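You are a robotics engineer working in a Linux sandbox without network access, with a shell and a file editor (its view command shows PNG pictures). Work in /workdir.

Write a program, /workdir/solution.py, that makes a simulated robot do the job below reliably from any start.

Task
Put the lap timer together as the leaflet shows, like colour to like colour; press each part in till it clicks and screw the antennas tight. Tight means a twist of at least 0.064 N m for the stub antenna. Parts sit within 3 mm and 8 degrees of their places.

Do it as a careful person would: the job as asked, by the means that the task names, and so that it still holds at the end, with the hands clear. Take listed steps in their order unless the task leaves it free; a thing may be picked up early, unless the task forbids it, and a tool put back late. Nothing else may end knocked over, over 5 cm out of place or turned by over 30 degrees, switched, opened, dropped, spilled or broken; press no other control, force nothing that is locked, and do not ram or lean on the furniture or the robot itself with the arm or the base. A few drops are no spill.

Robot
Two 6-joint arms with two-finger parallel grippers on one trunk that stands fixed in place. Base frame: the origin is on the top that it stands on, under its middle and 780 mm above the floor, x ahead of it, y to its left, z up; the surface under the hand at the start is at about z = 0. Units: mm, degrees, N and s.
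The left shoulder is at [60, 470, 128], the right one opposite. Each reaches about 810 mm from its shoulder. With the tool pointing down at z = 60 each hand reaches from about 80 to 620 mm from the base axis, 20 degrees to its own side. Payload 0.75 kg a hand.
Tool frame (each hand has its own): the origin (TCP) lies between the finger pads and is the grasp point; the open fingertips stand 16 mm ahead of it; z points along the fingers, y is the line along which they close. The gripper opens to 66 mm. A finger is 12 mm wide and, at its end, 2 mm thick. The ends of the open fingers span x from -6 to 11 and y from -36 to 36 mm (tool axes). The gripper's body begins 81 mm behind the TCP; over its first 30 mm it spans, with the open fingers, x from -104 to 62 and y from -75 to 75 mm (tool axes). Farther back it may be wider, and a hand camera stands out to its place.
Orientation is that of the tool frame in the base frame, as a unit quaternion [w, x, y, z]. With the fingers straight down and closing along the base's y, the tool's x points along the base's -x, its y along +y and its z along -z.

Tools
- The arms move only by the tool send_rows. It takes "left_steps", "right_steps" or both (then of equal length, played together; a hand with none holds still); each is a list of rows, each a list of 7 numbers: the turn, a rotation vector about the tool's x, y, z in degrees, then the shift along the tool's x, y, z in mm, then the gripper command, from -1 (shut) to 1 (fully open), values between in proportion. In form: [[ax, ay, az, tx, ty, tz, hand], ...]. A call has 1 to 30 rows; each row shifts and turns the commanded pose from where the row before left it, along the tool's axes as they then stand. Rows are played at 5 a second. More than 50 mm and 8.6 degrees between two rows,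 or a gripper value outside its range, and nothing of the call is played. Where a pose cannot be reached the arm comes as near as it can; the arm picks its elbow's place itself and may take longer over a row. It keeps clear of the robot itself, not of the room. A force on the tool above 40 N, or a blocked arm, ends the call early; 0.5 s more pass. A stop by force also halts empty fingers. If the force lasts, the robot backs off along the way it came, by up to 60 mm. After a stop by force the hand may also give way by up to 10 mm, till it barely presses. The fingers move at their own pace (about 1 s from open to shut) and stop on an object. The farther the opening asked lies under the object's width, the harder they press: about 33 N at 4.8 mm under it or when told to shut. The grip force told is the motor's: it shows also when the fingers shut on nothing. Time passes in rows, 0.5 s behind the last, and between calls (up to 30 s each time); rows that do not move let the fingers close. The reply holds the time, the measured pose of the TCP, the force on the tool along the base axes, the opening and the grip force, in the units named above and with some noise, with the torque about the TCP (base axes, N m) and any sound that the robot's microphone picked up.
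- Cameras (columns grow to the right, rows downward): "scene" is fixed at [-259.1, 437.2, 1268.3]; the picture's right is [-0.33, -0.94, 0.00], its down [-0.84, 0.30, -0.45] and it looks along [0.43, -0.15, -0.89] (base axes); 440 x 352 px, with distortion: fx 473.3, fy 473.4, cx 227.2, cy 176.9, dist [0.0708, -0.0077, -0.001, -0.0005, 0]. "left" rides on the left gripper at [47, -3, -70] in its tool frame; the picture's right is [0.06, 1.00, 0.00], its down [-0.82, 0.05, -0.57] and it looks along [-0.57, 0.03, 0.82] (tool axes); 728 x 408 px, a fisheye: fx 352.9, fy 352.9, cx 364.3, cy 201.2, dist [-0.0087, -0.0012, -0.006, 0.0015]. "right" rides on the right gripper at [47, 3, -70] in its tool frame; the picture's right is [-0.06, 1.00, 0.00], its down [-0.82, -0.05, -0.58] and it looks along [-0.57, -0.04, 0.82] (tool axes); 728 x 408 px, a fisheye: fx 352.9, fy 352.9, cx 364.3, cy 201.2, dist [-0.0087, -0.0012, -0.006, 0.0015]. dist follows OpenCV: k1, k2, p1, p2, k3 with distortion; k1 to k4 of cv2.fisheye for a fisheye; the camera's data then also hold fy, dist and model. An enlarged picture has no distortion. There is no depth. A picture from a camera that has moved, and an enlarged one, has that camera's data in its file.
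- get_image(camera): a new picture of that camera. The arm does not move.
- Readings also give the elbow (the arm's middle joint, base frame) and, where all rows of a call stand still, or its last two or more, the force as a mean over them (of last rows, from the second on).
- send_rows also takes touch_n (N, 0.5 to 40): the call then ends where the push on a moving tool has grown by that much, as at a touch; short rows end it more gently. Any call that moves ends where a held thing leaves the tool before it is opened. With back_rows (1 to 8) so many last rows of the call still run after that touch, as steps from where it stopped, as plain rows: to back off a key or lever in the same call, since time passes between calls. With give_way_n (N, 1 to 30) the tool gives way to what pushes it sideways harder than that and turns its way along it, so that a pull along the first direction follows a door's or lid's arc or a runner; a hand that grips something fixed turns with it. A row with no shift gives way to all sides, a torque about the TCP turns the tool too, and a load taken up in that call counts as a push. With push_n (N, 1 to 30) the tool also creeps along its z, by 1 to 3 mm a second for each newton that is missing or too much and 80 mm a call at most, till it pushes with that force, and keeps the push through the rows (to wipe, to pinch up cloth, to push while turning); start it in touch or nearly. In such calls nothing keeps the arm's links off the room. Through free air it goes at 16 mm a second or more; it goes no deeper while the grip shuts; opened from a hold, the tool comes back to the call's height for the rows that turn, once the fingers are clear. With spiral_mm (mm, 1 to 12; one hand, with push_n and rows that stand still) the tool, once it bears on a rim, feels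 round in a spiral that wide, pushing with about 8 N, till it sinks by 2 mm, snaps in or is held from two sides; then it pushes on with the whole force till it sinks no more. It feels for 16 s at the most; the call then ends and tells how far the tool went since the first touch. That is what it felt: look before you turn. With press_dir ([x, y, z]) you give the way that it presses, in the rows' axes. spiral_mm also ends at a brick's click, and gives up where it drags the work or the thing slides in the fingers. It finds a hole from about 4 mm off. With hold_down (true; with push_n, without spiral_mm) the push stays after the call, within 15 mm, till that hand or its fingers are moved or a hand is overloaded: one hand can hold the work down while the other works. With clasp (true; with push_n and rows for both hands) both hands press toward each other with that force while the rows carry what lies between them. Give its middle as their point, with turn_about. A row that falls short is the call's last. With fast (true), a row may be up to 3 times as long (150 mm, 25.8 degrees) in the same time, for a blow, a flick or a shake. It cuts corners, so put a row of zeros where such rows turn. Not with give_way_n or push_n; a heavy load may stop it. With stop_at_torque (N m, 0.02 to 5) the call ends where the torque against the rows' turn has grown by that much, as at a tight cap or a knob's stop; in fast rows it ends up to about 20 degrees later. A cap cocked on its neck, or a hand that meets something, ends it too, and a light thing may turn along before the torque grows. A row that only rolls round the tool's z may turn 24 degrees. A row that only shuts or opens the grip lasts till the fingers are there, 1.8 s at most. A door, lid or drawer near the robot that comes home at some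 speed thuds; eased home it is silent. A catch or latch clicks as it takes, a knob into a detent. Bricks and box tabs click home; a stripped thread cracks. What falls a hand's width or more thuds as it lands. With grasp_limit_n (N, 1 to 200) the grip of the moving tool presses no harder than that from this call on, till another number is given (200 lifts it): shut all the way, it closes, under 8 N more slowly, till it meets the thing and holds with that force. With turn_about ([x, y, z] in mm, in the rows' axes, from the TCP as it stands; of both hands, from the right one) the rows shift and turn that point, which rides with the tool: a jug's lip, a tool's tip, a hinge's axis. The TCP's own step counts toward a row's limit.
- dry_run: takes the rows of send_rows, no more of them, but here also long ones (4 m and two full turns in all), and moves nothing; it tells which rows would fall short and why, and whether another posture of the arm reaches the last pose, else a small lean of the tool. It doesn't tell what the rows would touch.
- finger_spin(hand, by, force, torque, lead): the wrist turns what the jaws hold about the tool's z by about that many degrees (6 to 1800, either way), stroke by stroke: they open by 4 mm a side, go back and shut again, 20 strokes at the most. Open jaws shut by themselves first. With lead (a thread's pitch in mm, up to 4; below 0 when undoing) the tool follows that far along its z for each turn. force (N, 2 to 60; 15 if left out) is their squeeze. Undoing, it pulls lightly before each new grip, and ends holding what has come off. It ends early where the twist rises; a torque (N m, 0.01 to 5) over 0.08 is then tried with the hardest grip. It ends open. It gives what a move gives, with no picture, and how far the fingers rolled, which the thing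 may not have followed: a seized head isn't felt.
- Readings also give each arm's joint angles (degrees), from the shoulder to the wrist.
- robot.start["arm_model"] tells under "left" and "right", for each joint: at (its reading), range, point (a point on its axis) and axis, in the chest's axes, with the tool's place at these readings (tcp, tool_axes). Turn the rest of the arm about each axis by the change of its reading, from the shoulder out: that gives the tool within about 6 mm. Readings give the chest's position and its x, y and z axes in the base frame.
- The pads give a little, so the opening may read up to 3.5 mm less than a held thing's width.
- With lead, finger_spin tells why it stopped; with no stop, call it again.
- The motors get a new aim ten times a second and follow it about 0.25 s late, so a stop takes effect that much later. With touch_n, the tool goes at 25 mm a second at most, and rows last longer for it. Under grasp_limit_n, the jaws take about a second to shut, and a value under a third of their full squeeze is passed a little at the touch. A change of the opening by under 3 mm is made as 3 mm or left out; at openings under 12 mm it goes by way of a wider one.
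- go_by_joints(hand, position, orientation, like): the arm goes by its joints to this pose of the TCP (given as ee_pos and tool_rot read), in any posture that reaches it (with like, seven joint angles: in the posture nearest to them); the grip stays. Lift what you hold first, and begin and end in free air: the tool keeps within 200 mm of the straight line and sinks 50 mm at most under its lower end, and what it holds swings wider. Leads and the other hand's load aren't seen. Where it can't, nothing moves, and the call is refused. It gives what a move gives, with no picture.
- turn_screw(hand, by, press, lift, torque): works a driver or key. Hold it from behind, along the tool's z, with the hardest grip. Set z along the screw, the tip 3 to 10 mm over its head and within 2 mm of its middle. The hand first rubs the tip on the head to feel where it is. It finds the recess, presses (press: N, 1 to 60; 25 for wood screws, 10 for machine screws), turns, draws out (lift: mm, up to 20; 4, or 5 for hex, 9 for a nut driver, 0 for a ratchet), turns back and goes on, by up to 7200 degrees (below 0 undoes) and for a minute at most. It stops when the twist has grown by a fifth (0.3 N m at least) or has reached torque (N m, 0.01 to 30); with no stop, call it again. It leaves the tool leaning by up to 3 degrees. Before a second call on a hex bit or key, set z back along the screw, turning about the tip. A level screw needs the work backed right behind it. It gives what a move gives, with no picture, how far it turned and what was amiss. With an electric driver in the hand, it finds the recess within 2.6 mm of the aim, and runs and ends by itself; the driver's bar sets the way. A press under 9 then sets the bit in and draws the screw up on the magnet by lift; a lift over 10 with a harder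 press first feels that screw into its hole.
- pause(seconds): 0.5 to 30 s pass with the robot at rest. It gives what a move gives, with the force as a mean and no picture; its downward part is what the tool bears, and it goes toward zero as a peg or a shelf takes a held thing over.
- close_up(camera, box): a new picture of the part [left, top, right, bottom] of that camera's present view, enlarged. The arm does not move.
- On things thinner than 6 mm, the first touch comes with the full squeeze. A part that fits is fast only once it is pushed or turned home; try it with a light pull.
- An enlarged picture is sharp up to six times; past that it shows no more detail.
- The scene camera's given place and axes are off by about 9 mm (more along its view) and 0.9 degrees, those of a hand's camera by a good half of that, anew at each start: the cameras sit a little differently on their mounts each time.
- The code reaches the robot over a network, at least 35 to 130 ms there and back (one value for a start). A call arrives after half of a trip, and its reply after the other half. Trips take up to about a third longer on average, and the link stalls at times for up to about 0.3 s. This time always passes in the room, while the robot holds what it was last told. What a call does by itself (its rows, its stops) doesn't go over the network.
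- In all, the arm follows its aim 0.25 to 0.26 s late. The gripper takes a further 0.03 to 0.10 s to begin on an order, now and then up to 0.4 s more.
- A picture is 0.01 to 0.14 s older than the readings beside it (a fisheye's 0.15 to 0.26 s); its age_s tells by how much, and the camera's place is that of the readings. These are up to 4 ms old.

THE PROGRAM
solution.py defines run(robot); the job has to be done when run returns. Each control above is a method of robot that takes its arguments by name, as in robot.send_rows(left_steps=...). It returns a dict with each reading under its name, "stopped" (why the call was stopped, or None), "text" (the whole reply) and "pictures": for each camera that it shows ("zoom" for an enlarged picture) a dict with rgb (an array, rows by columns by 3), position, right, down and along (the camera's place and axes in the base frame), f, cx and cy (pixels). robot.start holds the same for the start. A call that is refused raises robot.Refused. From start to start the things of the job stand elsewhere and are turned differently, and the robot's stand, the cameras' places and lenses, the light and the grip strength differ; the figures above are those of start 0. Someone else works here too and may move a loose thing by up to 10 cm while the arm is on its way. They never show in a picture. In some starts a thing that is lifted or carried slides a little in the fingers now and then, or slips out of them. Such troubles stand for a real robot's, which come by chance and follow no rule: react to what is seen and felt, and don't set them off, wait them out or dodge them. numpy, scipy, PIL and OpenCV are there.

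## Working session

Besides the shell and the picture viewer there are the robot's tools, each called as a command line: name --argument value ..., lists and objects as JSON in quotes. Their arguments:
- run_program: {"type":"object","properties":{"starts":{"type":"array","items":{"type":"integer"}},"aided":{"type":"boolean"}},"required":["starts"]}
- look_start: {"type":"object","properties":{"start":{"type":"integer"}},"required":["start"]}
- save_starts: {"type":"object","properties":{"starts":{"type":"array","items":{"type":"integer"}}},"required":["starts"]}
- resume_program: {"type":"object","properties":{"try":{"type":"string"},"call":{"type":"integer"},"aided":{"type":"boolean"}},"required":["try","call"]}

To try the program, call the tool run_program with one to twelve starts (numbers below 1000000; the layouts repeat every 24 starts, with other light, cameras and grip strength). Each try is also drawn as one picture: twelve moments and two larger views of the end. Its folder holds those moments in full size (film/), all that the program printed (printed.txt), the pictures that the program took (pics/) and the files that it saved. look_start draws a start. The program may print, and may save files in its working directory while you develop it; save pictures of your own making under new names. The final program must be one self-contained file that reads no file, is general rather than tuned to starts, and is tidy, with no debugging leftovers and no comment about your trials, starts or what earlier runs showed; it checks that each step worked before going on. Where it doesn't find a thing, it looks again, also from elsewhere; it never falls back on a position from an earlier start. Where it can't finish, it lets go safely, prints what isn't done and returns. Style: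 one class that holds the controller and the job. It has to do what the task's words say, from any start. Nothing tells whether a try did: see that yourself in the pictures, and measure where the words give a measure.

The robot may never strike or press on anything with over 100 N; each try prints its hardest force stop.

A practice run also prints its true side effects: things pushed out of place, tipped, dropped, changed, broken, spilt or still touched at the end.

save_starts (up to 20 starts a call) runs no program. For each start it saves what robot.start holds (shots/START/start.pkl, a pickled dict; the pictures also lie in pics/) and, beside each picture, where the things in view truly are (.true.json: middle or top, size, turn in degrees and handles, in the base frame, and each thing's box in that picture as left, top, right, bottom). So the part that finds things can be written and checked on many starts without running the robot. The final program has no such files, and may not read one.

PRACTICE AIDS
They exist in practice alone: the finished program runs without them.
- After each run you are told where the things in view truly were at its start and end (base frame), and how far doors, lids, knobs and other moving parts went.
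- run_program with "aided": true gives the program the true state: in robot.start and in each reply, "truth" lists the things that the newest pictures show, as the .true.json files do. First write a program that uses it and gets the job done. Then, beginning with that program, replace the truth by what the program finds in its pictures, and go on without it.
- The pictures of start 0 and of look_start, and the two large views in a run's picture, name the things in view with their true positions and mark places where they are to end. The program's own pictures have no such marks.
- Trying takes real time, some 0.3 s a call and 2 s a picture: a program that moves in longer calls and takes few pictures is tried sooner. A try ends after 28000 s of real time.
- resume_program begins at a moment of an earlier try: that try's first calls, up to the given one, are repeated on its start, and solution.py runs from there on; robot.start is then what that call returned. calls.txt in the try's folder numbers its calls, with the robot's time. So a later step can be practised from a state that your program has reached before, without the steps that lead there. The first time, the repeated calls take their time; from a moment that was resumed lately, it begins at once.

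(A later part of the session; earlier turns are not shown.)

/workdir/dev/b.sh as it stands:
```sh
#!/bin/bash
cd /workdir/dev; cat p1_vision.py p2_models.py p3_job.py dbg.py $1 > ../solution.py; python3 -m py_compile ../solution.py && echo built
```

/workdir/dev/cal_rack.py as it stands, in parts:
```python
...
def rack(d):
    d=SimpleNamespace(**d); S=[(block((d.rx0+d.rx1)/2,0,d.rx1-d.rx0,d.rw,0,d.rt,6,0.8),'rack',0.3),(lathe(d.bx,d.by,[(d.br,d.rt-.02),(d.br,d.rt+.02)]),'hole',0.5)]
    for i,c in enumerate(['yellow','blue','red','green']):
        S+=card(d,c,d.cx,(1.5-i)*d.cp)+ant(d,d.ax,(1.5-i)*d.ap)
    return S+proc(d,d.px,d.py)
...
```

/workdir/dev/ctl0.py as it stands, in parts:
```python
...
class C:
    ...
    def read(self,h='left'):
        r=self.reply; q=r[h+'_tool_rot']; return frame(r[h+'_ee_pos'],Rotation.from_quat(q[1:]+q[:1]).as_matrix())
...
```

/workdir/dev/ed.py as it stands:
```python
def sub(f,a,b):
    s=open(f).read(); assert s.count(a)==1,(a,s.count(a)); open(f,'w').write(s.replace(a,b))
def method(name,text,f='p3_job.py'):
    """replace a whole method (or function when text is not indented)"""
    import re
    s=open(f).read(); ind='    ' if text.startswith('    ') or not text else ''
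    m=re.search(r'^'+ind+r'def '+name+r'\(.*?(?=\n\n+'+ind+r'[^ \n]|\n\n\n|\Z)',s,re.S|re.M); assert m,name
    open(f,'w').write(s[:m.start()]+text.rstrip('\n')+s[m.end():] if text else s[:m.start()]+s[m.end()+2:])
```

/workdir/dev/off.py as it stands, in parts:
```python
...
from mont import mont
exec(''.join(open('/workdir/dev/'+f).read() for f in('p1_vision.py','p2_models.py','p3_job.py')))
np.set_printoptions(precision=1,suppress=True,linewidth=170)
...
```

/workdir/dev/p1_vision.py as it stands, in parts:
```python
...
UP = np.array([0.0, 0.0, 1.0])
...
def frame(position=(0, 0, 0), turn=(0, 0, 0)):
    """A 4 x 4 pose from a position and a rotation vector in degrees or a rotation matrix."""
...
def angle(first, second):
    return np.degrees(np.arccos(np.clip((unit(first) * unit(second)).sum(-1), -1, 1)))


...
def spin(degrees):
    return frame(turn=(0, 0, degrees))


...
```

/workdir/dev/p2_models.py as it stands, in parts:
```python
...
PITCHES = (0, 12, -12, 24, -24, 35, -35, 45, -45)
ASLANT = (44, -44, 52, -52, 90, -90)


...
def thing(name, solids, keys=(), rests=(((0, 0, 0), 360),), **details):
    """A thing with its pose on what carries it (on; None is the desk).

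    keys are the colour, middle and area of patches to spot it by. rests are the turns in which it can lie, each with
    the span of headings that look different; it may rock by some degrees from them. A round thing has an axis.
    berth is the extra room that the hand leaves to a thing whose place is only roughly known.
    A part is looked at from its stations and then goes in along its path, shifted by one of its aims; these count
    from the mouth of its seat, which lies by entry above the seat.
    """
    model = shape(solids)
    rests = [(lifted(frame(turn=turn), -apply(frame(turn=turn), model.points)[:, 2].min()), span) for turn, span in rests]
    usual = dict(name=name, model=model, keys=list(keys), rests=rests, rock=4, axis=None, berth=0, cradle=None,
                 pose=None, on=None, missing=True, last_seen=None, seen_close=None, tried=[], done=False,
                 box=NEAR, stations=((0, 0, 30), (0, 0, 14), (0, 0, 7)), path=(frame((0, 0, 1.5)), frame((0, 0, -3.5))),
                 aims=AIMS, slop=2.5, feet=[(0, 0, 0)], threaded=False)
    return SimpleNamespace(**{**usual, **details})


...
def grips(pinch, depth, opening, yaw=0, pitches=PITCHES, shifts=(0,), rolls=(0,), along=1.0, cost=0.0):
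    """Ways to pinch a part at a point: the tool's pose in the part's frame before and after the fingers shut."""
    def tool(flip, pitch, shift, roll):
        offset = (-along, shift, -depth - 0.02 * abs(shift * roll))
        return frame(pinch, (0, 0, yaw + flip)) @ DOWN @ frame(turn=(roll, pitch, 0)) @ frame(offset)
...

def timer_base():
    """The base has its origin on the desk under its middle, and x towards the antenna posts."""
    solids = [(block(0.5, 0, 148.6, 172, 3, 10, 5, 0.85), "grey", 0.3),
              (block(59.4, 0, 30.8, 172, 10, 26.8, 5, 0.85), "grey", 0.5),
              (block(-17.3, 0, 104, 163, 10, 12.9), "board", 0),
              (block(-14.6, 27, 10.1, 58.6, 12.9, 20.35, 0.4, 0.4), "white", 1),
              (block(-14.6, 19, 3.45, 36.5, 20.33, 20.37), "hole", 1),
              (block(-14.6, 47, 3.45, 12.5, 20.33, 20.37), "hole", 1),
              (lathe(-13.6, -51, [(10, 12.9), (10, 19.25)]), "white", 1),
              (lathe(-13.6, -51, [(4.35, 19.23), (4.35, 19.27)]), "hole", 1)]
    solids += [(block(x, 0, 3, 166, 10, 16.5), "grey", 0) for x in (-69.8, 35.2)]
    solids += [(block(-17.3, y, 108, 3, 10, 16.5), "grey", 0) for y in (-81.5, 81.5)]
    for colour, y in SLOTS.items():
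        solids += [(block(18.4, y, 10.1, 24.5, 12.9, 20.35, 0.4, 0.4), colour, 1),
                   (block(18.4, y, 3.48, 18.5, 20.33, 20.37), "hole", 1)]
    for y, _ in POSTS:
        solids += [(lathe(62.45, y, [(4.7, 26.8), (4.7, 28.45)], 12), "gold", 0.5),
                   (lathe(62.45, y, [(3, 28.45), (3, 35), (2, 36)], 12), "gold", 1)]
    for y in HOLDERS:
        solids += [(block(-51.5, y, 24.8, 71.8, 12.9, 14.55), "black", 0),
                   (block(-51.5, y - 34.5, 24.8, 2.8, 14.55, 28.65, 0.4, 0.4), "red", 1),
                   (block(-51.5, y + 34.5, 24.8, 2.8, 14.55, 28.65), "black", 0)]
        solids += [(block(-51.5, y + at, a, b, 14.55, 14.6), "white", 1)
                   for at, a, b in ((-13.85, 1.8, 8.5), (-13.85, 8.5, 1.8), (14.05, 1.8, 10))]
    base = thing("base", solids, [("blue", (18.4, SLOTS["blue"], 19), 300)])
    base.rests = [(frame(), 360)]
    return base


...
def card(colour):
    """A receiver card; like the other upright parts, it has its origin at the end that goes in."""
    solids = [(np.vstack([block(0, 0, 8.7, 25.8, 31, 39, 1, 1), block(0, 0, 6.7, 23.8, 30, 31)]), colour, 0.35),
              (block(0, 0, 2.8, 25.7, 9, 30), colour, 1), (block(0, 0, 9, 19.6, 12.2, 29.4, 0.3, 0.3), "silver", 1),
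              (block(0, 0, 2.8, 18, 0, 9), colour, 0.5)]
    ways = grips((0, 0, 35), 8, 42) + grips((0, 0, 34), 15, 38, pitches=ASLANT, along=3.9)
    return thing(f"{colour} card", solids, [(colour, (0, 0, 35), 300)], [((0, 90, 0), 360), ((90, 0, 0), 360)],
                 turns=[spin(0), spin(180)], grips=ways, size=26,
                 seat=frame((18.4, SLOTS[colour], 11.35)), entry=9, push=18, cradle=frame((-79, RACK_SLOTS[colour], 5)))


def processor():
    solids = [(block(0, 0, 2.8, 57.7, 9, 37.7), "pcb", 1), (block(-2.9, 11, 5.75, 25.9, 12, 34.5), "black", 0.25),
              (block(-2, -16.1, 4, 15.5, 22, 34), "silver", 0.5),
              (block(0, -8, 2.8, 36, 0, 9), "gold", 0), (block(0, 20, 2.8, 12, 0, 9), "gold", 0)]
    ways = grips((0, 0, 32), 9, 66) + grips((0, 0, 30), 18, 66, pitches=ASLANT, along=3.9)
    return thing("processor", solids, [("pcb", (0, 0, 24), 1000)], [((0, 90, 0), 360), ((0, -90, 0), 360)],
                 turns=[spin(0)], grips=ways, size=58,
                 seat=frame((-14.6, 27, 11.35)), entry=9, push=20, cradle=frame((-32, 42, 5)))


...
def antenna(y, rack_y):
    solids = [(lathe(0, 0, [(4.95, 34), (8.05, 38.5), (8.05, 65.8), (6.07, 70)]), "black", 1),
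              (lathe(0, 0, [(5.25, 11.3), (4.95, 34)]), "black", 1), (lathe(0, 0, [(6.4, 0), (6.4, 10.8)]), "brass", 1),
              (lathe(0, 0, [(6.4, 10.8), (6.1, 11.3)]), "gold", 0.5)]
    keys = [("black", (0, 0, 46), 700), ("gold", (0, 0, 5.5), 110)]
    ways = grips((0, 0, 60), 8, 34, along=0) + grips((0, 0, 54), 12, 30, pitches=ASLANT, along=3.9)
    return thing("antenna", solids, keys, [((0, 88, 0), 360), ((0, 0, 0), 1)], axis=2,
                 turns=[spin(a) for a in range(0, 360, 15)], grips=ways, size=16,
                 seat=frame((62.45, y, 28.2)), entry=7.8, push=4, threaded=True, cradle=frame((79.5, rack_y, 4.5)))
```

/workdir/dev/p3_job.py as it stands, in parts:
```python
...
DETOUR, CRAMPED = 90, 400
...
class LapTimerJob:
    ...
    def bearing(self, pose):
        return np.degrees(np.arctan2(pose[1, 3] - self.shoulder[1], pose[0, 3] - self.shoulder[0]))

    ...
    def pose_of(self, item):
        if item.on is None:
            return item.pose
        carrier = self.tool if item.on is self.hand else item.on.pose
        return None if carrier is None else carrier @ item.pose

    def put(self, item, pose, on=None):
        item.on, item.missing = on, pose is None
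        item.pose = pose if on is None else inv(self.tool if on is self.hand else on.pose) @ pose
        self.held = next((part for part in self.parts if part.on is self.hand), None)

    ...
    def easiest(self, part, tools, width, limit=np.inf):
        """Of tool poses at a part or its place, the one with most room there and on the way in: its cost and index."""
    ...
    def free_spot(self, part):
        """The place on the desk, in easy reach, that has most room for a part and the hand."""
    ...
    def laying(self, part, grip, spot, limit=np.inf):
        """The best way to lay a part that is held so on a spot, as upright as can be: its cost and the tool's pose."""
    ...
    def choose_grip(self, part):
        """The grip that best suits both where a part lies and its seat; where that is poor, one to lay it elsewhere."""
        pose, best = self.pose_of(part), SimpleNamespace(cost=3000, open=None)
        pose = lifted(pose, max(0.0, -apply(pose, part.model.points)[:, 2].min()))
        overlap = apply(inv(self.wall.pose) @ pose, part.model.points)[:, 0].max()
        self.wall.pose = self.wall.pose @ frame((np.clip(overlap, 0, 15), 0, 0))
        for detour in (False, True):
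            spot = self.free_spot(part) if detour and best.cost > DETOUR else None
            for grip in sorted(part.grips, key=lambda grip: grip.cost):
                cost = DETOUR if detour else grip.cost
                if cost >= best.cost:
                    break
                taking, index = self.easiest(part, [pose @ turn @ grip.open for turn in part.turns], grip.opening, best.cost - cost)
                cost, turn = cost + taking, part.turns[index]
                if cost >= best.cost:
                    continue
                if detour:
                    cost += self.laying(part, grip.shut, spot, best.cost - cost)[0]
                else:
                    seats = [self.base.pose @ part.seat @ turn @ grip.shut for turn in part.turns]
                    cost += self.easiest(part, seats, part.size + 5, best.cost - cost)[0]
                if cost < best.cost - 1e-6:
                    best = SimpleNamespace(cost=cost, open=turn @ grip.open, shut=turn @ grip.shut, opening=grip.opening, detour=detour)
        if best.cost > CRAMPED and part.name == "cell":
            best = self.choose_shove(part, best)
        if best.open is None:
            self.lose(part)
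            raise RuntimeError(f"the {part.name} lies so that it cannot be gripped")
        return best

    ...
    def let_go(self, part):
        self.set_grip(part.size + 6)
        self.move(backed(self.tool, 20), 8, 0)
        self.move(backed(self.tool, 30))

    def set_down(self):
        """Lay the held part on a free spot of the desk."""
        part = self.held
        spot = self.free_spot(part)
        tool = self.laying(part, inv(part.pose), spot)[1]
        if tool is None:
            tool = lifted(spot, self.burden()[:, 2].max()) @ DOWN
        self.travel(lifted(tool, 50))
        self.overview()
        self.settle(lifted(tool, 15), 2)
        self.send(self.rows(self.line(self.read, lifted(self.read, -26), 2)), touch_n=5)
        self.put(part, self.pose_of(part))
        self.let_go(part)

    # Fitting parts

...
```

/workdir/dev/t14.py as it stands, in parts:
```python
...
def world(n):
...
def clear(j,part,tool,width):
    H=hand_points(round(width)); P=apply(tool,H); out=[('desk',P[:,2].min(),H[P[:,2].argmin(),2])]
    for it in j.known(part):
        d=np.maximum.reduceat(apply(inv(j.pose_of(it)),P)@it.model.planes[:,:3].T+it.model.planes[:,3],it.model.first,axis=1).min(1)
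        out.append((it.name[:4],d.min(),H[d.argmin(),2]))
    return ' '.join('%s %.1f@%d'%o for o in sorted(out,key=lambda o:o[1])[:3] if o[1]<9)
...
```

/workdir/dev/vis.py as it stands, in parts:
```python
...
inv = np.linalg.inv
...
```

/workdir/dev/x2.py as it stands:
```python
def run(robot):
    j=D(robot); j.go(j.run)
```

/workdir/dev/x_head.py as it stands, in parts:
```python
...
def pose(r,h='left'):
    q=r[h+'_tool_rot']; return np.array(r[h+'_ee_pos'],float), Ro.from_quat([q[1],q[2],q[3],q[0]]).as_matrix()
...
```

```bash
cd /workdir/dev && cat > t36.py <<'E'
from t14 import *
j=world(1)
for k in (0,4,9):
    p=j.parts[k]
    for r,(rest,_) in enumerate(p.rests):
      out=[]
      for yaw in (0,60,120,180,240,300):
        j.put(p,frame((180,300,0),(0,0,yaw))@rest)
        try:
            g=j.choose_grip(p); tool=p.pose@g.open
            out.append('%.0f%s s%.0f'%(g.cost,'D' if g.detour else '',angle(tool[:3,2],-UP)))
        except RuntimeError: out.append('FAIL')
      print(p.name,r,out,clear(j,p,tool,g.opening),flush=True)
    j.put(p,j.base.pose@p.seat,j.base)
E
python3 t36.py
```

```text
red card 0 ['265D s0', '281D s0', '374D s0', '264D s0', '255D s0', '266D s0'] base 1.4@1 desk 3.5@16
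red card 1 ['FAIL', 'FAIL', 'FAIL', 'FAIL', 'FAIL', 'FAIL'] base 1.4@1 desk 3.5@16
processor 0 ['253D s0', '2525D s0', '379D s0', '1243D s0', '255D s0', '584D s0'] base -3.2@13 desk 3.4@16
processor 1 ['1204D s0', '255D s0', '472D s0', '253D s0', '2230D s0', '258D s0'] desk 7.8@16 robo 8.8@-70
antenna 0 ['432D s2', '357D s2', '539D s2', '283D s2', '249D s2', '343D s2'] base -0.8@8 desk 4.4@16
antenna 1 ['1 s0', '1 s0', '1 s0', '1 s0', '1 s0', '1 s0'] 
```

```bash
cd /workdir/dev && python3 - <<'E'
from ed import *
s=open('p2_models.py').read()
s=s.replace('grips((0, 0, 34), 15, 38, pitches=ASLANT, along=3.9)','lying_grips(34, 15, 38)').replace('grips((0, 0, 30), 18, 66, pitches=ASLANT, along=3.9)','lying_grips(30, 18, 66)').replace('grips((0, 0, 54), 12, 30, pitches=ASLANT, along=3.9)','lying_grips(54, 12, 30)').replace('ASLANT = (44, -44, 52, -52, 90, -90)\n','')
s=s.replace('''def timer_base():''','''def lying_grips(height, depth, opening):
    """Grips with the very fingertips, for an upright part that has come to lie on the desk."""
    return grips((0, 0, height), depth, opening, pitches=(44, -44, 52, -52, 90, -90), along=3.9, cost=-60)


def timer_base():''')
open('p2_models.py','w').write(s)
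E
sed -i 's/frame((180,300,0)/frame((330,440,0)/; s/^j=world(1)/j=world(1); j.put(j.hood,None)/' t36.py; python3 t36.py; python3 t14.py 2>&1 | grep -v "cell\|beeper\|hood" | head -20
```

```text
red card 0 ['252D s0', '254D s0', '254D s0', '252D s0', '220 s38', '254D s0'] desk 3.5@16
red card 1 ['FAIL', 'FAIL', 'FAIL', 'FAIL', 'FAIL', 'FAIL'] desk 3.5@16
processor 0 ['252D s0', '254D s0', '254D s0', '252D s0', '255D s0', '254D s0'] desk 3.4@16 base 8.5@-5 red  8.7@-36
processor 1 ['252D s0', '255D s0', '254D s0', '252D s0', '254D s0', '254D s0'] desk 7.8@16
antenna 0 ['202 s36', '247D s2', '247D s2', '245D s2', '253D s2', '276D s2'] base 1.3@-5 desk 4.4@16
antenna 1 ['0 s0', '0 s0', '0 s0', '0 s0', '0 s0', '0 s0'] 
810
1 red card cost 18  [162, 65, 48, 0, 12, -2] open 42 | gree 6.5@1 blue 6.5@1 0.1s
1 green ca cost 19  [160, 19, 48, 0, 12, -2] open 42 |  0.1s
1 blue car cost 19  [163, 111, 48, 0, 12, -2] open 42 |  0.1s
2 green ca cost 19  [183, 14, 48, 1, 12, -6] open 42 |  0.1s
3 green ca cost 19  [197, -4, 48, 0, 12, 0] open 42 |  0.1s
4 green ca cost 19  [197, -4, 48, 0, 12, 0] open 42 |  0.1s
5 antenna cost 17  [399, 4, 72, -4, -12, -34] open 34 |  0.5s
6 green ca cost 19  [197, -4, 48, 0, 12, 0] open 42 |  0.1s
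7 red card cost 18  [160, 66, 48, 0, 12, -3] open 42 | blue 6.5@1 gree 6.5@1 0.1s
7 green ca cost 19  [157, 20, 48, 0, 12, -3] open 42 |  0.1s
7 blue car cost 19  [163, 112, 48, 0, 12, -3] open 42 |  0.1s
8 green ca cost 19  [197, -4, 48, 0, 12, 0] open 42 |  0.1s
12 green ca cost 19  [179, 18, 48, 1, 12, -7] open 42 |  0.1s
14 green ca cost 19  [197, -4, 48, 0, 12, 0] open 42 |  0.1s
15 green ca cost 19  [197, -4, 48, 0, 12, 0] open 42 |  0.1s
16 green ca cost 19  [187, 11, 48, 0, 12, 1] open 42 |  0.1s
17 green ca cost 19  [197, -4, 48, 0, 12, 0] open 42 |  0.1s
18 red card cost 18  [169, 44, 48, 0, 12, -1] open 42 | gree 6.5@1 blue 6.5@1 0.1s
18 green ca cost 19  [168, -2, 48, 0, 12, -1] open 42 |  0.1s
```

```bash
cd /workdir/dev && sed -i 's/pitches=(44, -44, 52, -52, 90, -90)/pitches=(38, -38, 45, -45, 52, -52)/' p2_models.py && sed -i 's/frame((330,440,0)/frame(eval(sys.argv[1])/' t36.py; python3 t36.py 330,460,0; python3 t36.py 300,175,0; python3 t36.py 170,200,0
```

```text
red card 0 ['327 s38', 'FAIL', 'FAIL', '2710 s38', '226 s38', '234 s38'] desk 0.6@16
red card 1 ['FAIL', 'FAIL', 'FAIL', 'FAIL', 'FAIL', 'FAIL'] desk 0.6@16
processor 0 ['359D s38', 'FAIL', 'FAIL', '2462D s38', '1030D s38', '1042D s38'] red  -1.0@-52 desk -0.1@16 base 7.4@-20
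processor 1 ['2024D s38', '470D s38', '577 s38', '321 s38', 'FAIL', 'FAIL'] desk 4.3@16
antenna 0 ['175 s43', '559 s45', 'FAIL', 'FAIL', '428 s39', '228 s45'] desk -1.8@16 base 3.1@-12
antenna 1 ['0 s0', '0 s0', '0 s0', '0 s0', '0 s0', '0 s0'] 
red card 0 ['1903 s38', '1639 s38', '875 s38', 'FAIL', 'FAIL', 'FAIL'] base -3.2@16 desk 0.6@16
red card 1 ['FAIL', 'FAIL', 'FAIL', 'FAIL', 'FAIL', 'FAIL'] base -3.2@16 desk 0.6@16
processor 0 ['2458D s38', '980D s38', '1003D s38', '2685D s38', 'FAIL', 'FAIL'] rack -6.1@16 base -3.1@16 desk -0.1@16
processor 1 ['2713 s38', 'FAIL', 'FAIL', '2422 s38', '784D s38', '928 s45'] base -2.8@16 rack 2.1@16 desk 3.7@16
antenna 0 ['160 s50', '1566 s36', '718 s45', '1796 s45', '2187D s43', '2670 s39'] rack -6.9@16 desk -1.7@16 ante -1.6@-37
antenna 1 ['1 s0', '1 s0', '1 s0', '1 s0', '1 s0', '1 s0'] 
red card 0 ['816 s38', '223 s38', 'FAIL', 'FAIL', 'FAIL', '2047 s38'] rack -6.8@16 yell -2.7@-5 desk 0.6@16
red card 1 ['FAIL', 'FAIL', 'FAIL', 'FAIL', 'FAIL', 'FAIL'] rack -6.8@16 yell -2.7@-5 desk 0.6@16
processor 0 ['1201D s38', '493D s38', 'FAIL', 'FAIL', 'FAIL', '2573D s38'] rack -6.1@16 blue -3.9@-28 yell -1.3@-3
processor 1 ['FAIL', 'FAIL', '2582D s38', '1295D s38', '311 s45', 'FAIL'] base -1.1@1 desk 3.7@16
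antenna 0 ['710 s36', '249 s36', 'FAIL', 'FAIL', 'FAIL', '1361 s36'] rack -6.6@8 desk 2.4@16
antenna 1 ['1 s0', '1 s0', '1 s0', '1 s0', '1 s0', '1 s0'] 
```

```bash
cd /workdir/dev && sed -i 's/pitches=(38, -38, 45, -45, 52, -52)/pitches=(38, -38, 45, -45, 52, -52, 90, -90)/' p2_models.py && python3 - <<'E'
from ed import *
method('laying','''    def laying(self, part, grip, spot, limit=np.inf):
        """The best way to lay a part that is held so on a spot, as upright as can be: its cost and the tool's pose.

        A part that has to lie is easiest to take again with its top away from the shoulder.
        """
        best = limit, None
        for rest, _ in part.rests:
            tilt = angle(rest[:3, 2], UP)
            yaws = self.bearing(spot) + np.array((0, 30, -30) if tilt > 80 else range(0, 360, 45))
            tools = [spot @ spin(yaw) @ rest @ turn @ grip for yaw in yaws for turn in part.turns]
            cost, index = self.easiest(part, tools, part.size + 6, best[0] - 0.02 * tilt ** 2)
            if cost + 0.02 * tilt ** 2 < best[0]:
                best = cost + 0.02 * tilt ** 2, tools[index]
        return best
''')
E
cat > t36.py <<'E'
from t14 import *
rng=np.random.default_rng(1)
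for n in (1,5,9):
  j=world(n)
  for k in (0,4,9):
    p=j.parts[k]
    for q in j.parts[:k]: j.put(q,j.base.pose@q.seat,j.base)
    for spot in ((170,200,0),(300,178,0),(j.rack.pose[0,3]+20,j.rack.pose[1,3]-20,14)):
        out=[]; p.tried=[]
        j.put(p,frame(spot,(0,0,rng.uniform(0,360)))@p.rests[0][0])
        for _ in range(6):
          try: g=j.choose_grip(p)
          except RuntimeError: out.append('FAIL'); break
          tool=p.pose@g.open; p.tried.append(tool)
          out.append('%.0f%s s%.0f'%(g.cost,'D' if g.detour else '',angle(tool[:3,2],-UP)))
          if not g.detour: break
          t=j.laying(p,g.shut,j.free_spot(p))[1]; j.put(p,t@inv(g.shut)); out.append('@%d,%d'%tuple(p.pose[:2,3]))
        print(n,p.name,out,clear(j,p,tool,g.opening),flush=True)
E
python3 t36.py
```

```text
1 red card ['888D s0', '@370,445', '243 s52'] desk -0.1@16
1 red card ['1450 s38'] rack -6.8@16 ante -2.3@16 desk 0.6@16
1 red card ['640D s0', '@370,445', '252D s0', '@370,445', '244 s52'] desk -0.1@16
1 processor ['1084D s0', '@370,445', '252D s0', '@370,445', '253D s0', '@370,445', '254D s0', '@370,445', '359D s38', '@370,445', '297D s0', '@370,445'] desk 3.4@16
1 processor ['1119D s0', '@370,445', '253D s0', '@370,445', '252D s0', '@370,445', '253D s0', '@370,445', '359D s38', '@370,445', '297D s0', '@370,445'] desk 3.4@16
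1 processor ['264D s0', '@370,445', '252D s0', '@370,445', '253D s0', '@370,445', '254D s0', '@370,445', '359D s38', '@370,445', '297D s0', '@370,445'] desk 3.4@16
1 antenna ['812D s2', '@355,460', '175 s43'] desk 2.3@16
1 antenna ['FAIL'] desk 2.3@16
1 antenna ['251D s2', '@355,460', '175 s43'] desk 2.3@16
5 red card ['710D s0', '@160,205', '268D s0', '@160,205', '333D s0', '@160,205', '314D s0', '@160,205', '306D s0', '@160,205', '366D s0', '@160,205'] cell 2.1@8 desk 3.5@16
5 red card ['1112D s0', '@160,205', '268D s0', '@160,205', '333D s0', '@160,205', '314D s0', '@160,205', '306D s0', '@160,205', '366D s0', '@160,205'] cell 2.1@8 desk 3.5@16
5 red card ['267D s0', '@160,205', '268D s0', '@160,205', '333D s0', '@160,205', '314D s0', '@160,205', '306D s0', '@160,205', '366D s0', '@160,205'] cell 2.1@8 desk 3.5@16
5 processor ['276D s0', '@160,220', '256D s0', '@160,220', '254D s0', '@160,220', '255D s0', '@160,220', '298D s0', '@160,220', '297D s0', '@160,220'] desk 3.4@16 cell 5.3@1
5 processor ['1085D s0', '@160,220', '254D s0', '@160,220', '255D s0', '@160,220', '259D s0', '@160,220', '298D s0', '@160,220', '297D s0', '@160,220'] desk 3.4@16 cell 5.3@1
5 processor ['284D s0', '@160,220', '256D s0', '@160,220', '254D s0', '@160,220', '255D s0', '@160,220', '298D s0', '@160,220', '297D s0', '@160,220'] desk 3.4@16 cell 5.3@1
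5 antenna ['270D s15', '@175,190', '213 s36'] rack 2.1@-5 desk 2.4@16
5 antenna ['FAIL'] rack 2.1@-5 desk 2.4@16
5 antenna ['183 s43'] rack 2.3@16
9 red card ['718D s0', '@415,460', '252D s0', '@415,460', '245 s45'] desk 0.3@16
9 red card ['601D s0', '@415,460', '252D s0', '@415,460', '245 s45'] desk 0.3@16
9 red card ['256D s0', '@415,460', '252D s0', '@415,460', '245 s45'] desk 0.3@16
9 processor ['275D s0', '@415,460', '253D s0', '@415,460', '252D s0', '@415,460', '254D s0', '@415,460', '359D s38', '@415,460', '295D s0', '@415,460'] desk 3.4@16
9 processor ['1420D s0', '@415,460', '252D s0', '@415,460', '254D s0', '@415,460', '254D s0', '@415,460', '359D s38', '@415,460', '295D s0', '@415,460'] desk 3.4@16
9 processor ['699D s0', '@415,460', '253D s0', '@415,460', '252D s0', '@415,460', '254D s0', '@415,460', '359D s38', '@415,460', '295D s0', '@415,460'] desk 3.4@16
9 antenna ['827D s30', '@355,460', '175 s43'] desk 2.3@16
9 antenna ['814D s2', '@355,460', '175 s43'] desk 2.3@16
9 antenna ['252D s2', '@355,460', '175 s43'] desk 2.3@16
```

```bash
cd /workdir/dev && python3 - <<'E'
from ed import *
sub('p3_job.py','cost = DETOUR if detour else grip.cost','cost = DETOUR * 3 ** part.laid if detour else grip.cost')
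sub('p3_job.py','''        self.put(part, self.pose_of(part))
        self.let_go(part)
''','''        self.put(part, self.pose_of(part))
        part.laid += 1
        self.let_go(part)
''')
sub('p2_models.py','tried=[], done=False,','tried=[], laid=0, done=False,')
sub('p2_models.py','[((0, 90, 0), 360), ((0, -90, 0), 360)]','[((0, 90, 0), 360), ((127.3, 0, 127.3), 360)]')
sub('t36.py',"j.put(p,t@inv(g.shut));","j.put(p,t@inv(g.shut)); p.laid+=1;")
sub('t36.py',"p.tried=[]","p.tried=[]; p.laid=0")
E
python3 t36.py; ./b.sh x2.py
```

```text
1 red card ['888D s0', '@370,445', '243 s52'] desk -0.1@16
1 red card ['1450 s38'] rack -6.8@16 ante -2.3@16 desk 0.6@16
1 red card ['640D s0', '@370,445', '327 s38'] desk 0.6@16
1 processor ['1084D s0', '@370,445', '432D s0', '@370,445', '571 s45'] desk -0.7@16
1 processor ['1119D s0', '@370,445', '433D s0', '@370,445', '780 s45'] desk -0.7@16
1 processor ['264D s0', '@370,445', '432D s0', '@370,445', '571 s45'] desk -0.7@16
1 antenna ['812D s2', '@355,460', '175 s43'] desk 2.3@16
1 antenna ['FAIL'] desk 2.3@16
1 antenna ['251D s2', '@355,460', '175 s43'] desk 2.3@16
5 red card ['710D s0', '@160,205', '448D s0', '@160,205', '1053D s0', '@160,205', '2654D s0', '@160,205', '2659 s38'] cell -3.4@-5 yell -1.5@-52 proc 0.6@-97
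5 red card ['1112D s0', '@160,205', '448D s0', '@160,205', '1053D s0', '@160,205', '2654D s0', '@160,205', '2659 s38'] cell -3.4@-5 yell -1.5@-52 proc 0.6@-97
5 red card ['267D s0', '@160,205', '448D s0', '@160,205', '1053D s0', '@160,205', '2654D s0', '@160,205', '2659 s38'] cell -3.4@-5 yell -1.5@-52 proc 0.6@-97
5 processor ['276D s0', '@160,220', '436D s0', '@160,220', '319 s45'] desk -0.7@16 cell 2.8@-20 rack 8.5@-70
5 processor ['1085D s0', '@160,220', '319 s45'] desk -0.7@16 cell 2.8@-20 rack 8.5@-70
5 processor ['284D s0', '@160,220', '436D s0', '@160,220', '319 s45'] desk -0.7@16 cell 2.8@-20 rack 8.5@-70
5 antenna ['270D s15', '@175,190', '213 s36'] rack 2.1@-5 desk 2.4@16
5 antenna ['FAIL'] rack 2.1@-5 desk 2.4@16
5 antenna ['183 s43'] rack 2.3@16
9 red card ['718D s0', '@415,460', '327 s38'] desk 0.6@16
9 red card ['601D s0', '@415,460', '327 s38'] desk 0.6@16
9 red card ['256D s0', '@415,460', '327 s38'] desk 0.6@16
9 processor ['275D s0', '@415,460', '433D s0', '@415,460', '859 s45'] desk -0.7@16
9 processor ['1420D s0', '@415,460', '432D s0', '@415,460', '548 s45'] desk -0.7@16
9 processor ['699D s0', '@415,460', '433D s0', '@415,460', '859 s45'] desk -0.7@16
9 antenna ['827D s30', '@355,460', '175 s43'] desk 2.3@16
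9 antenna ['814D s2', '@355,460', '175 s43'] desk 2.3@16
9 antenna ['252D s2', '@355,460', '175 s43'] desk 2.3@16
built
```

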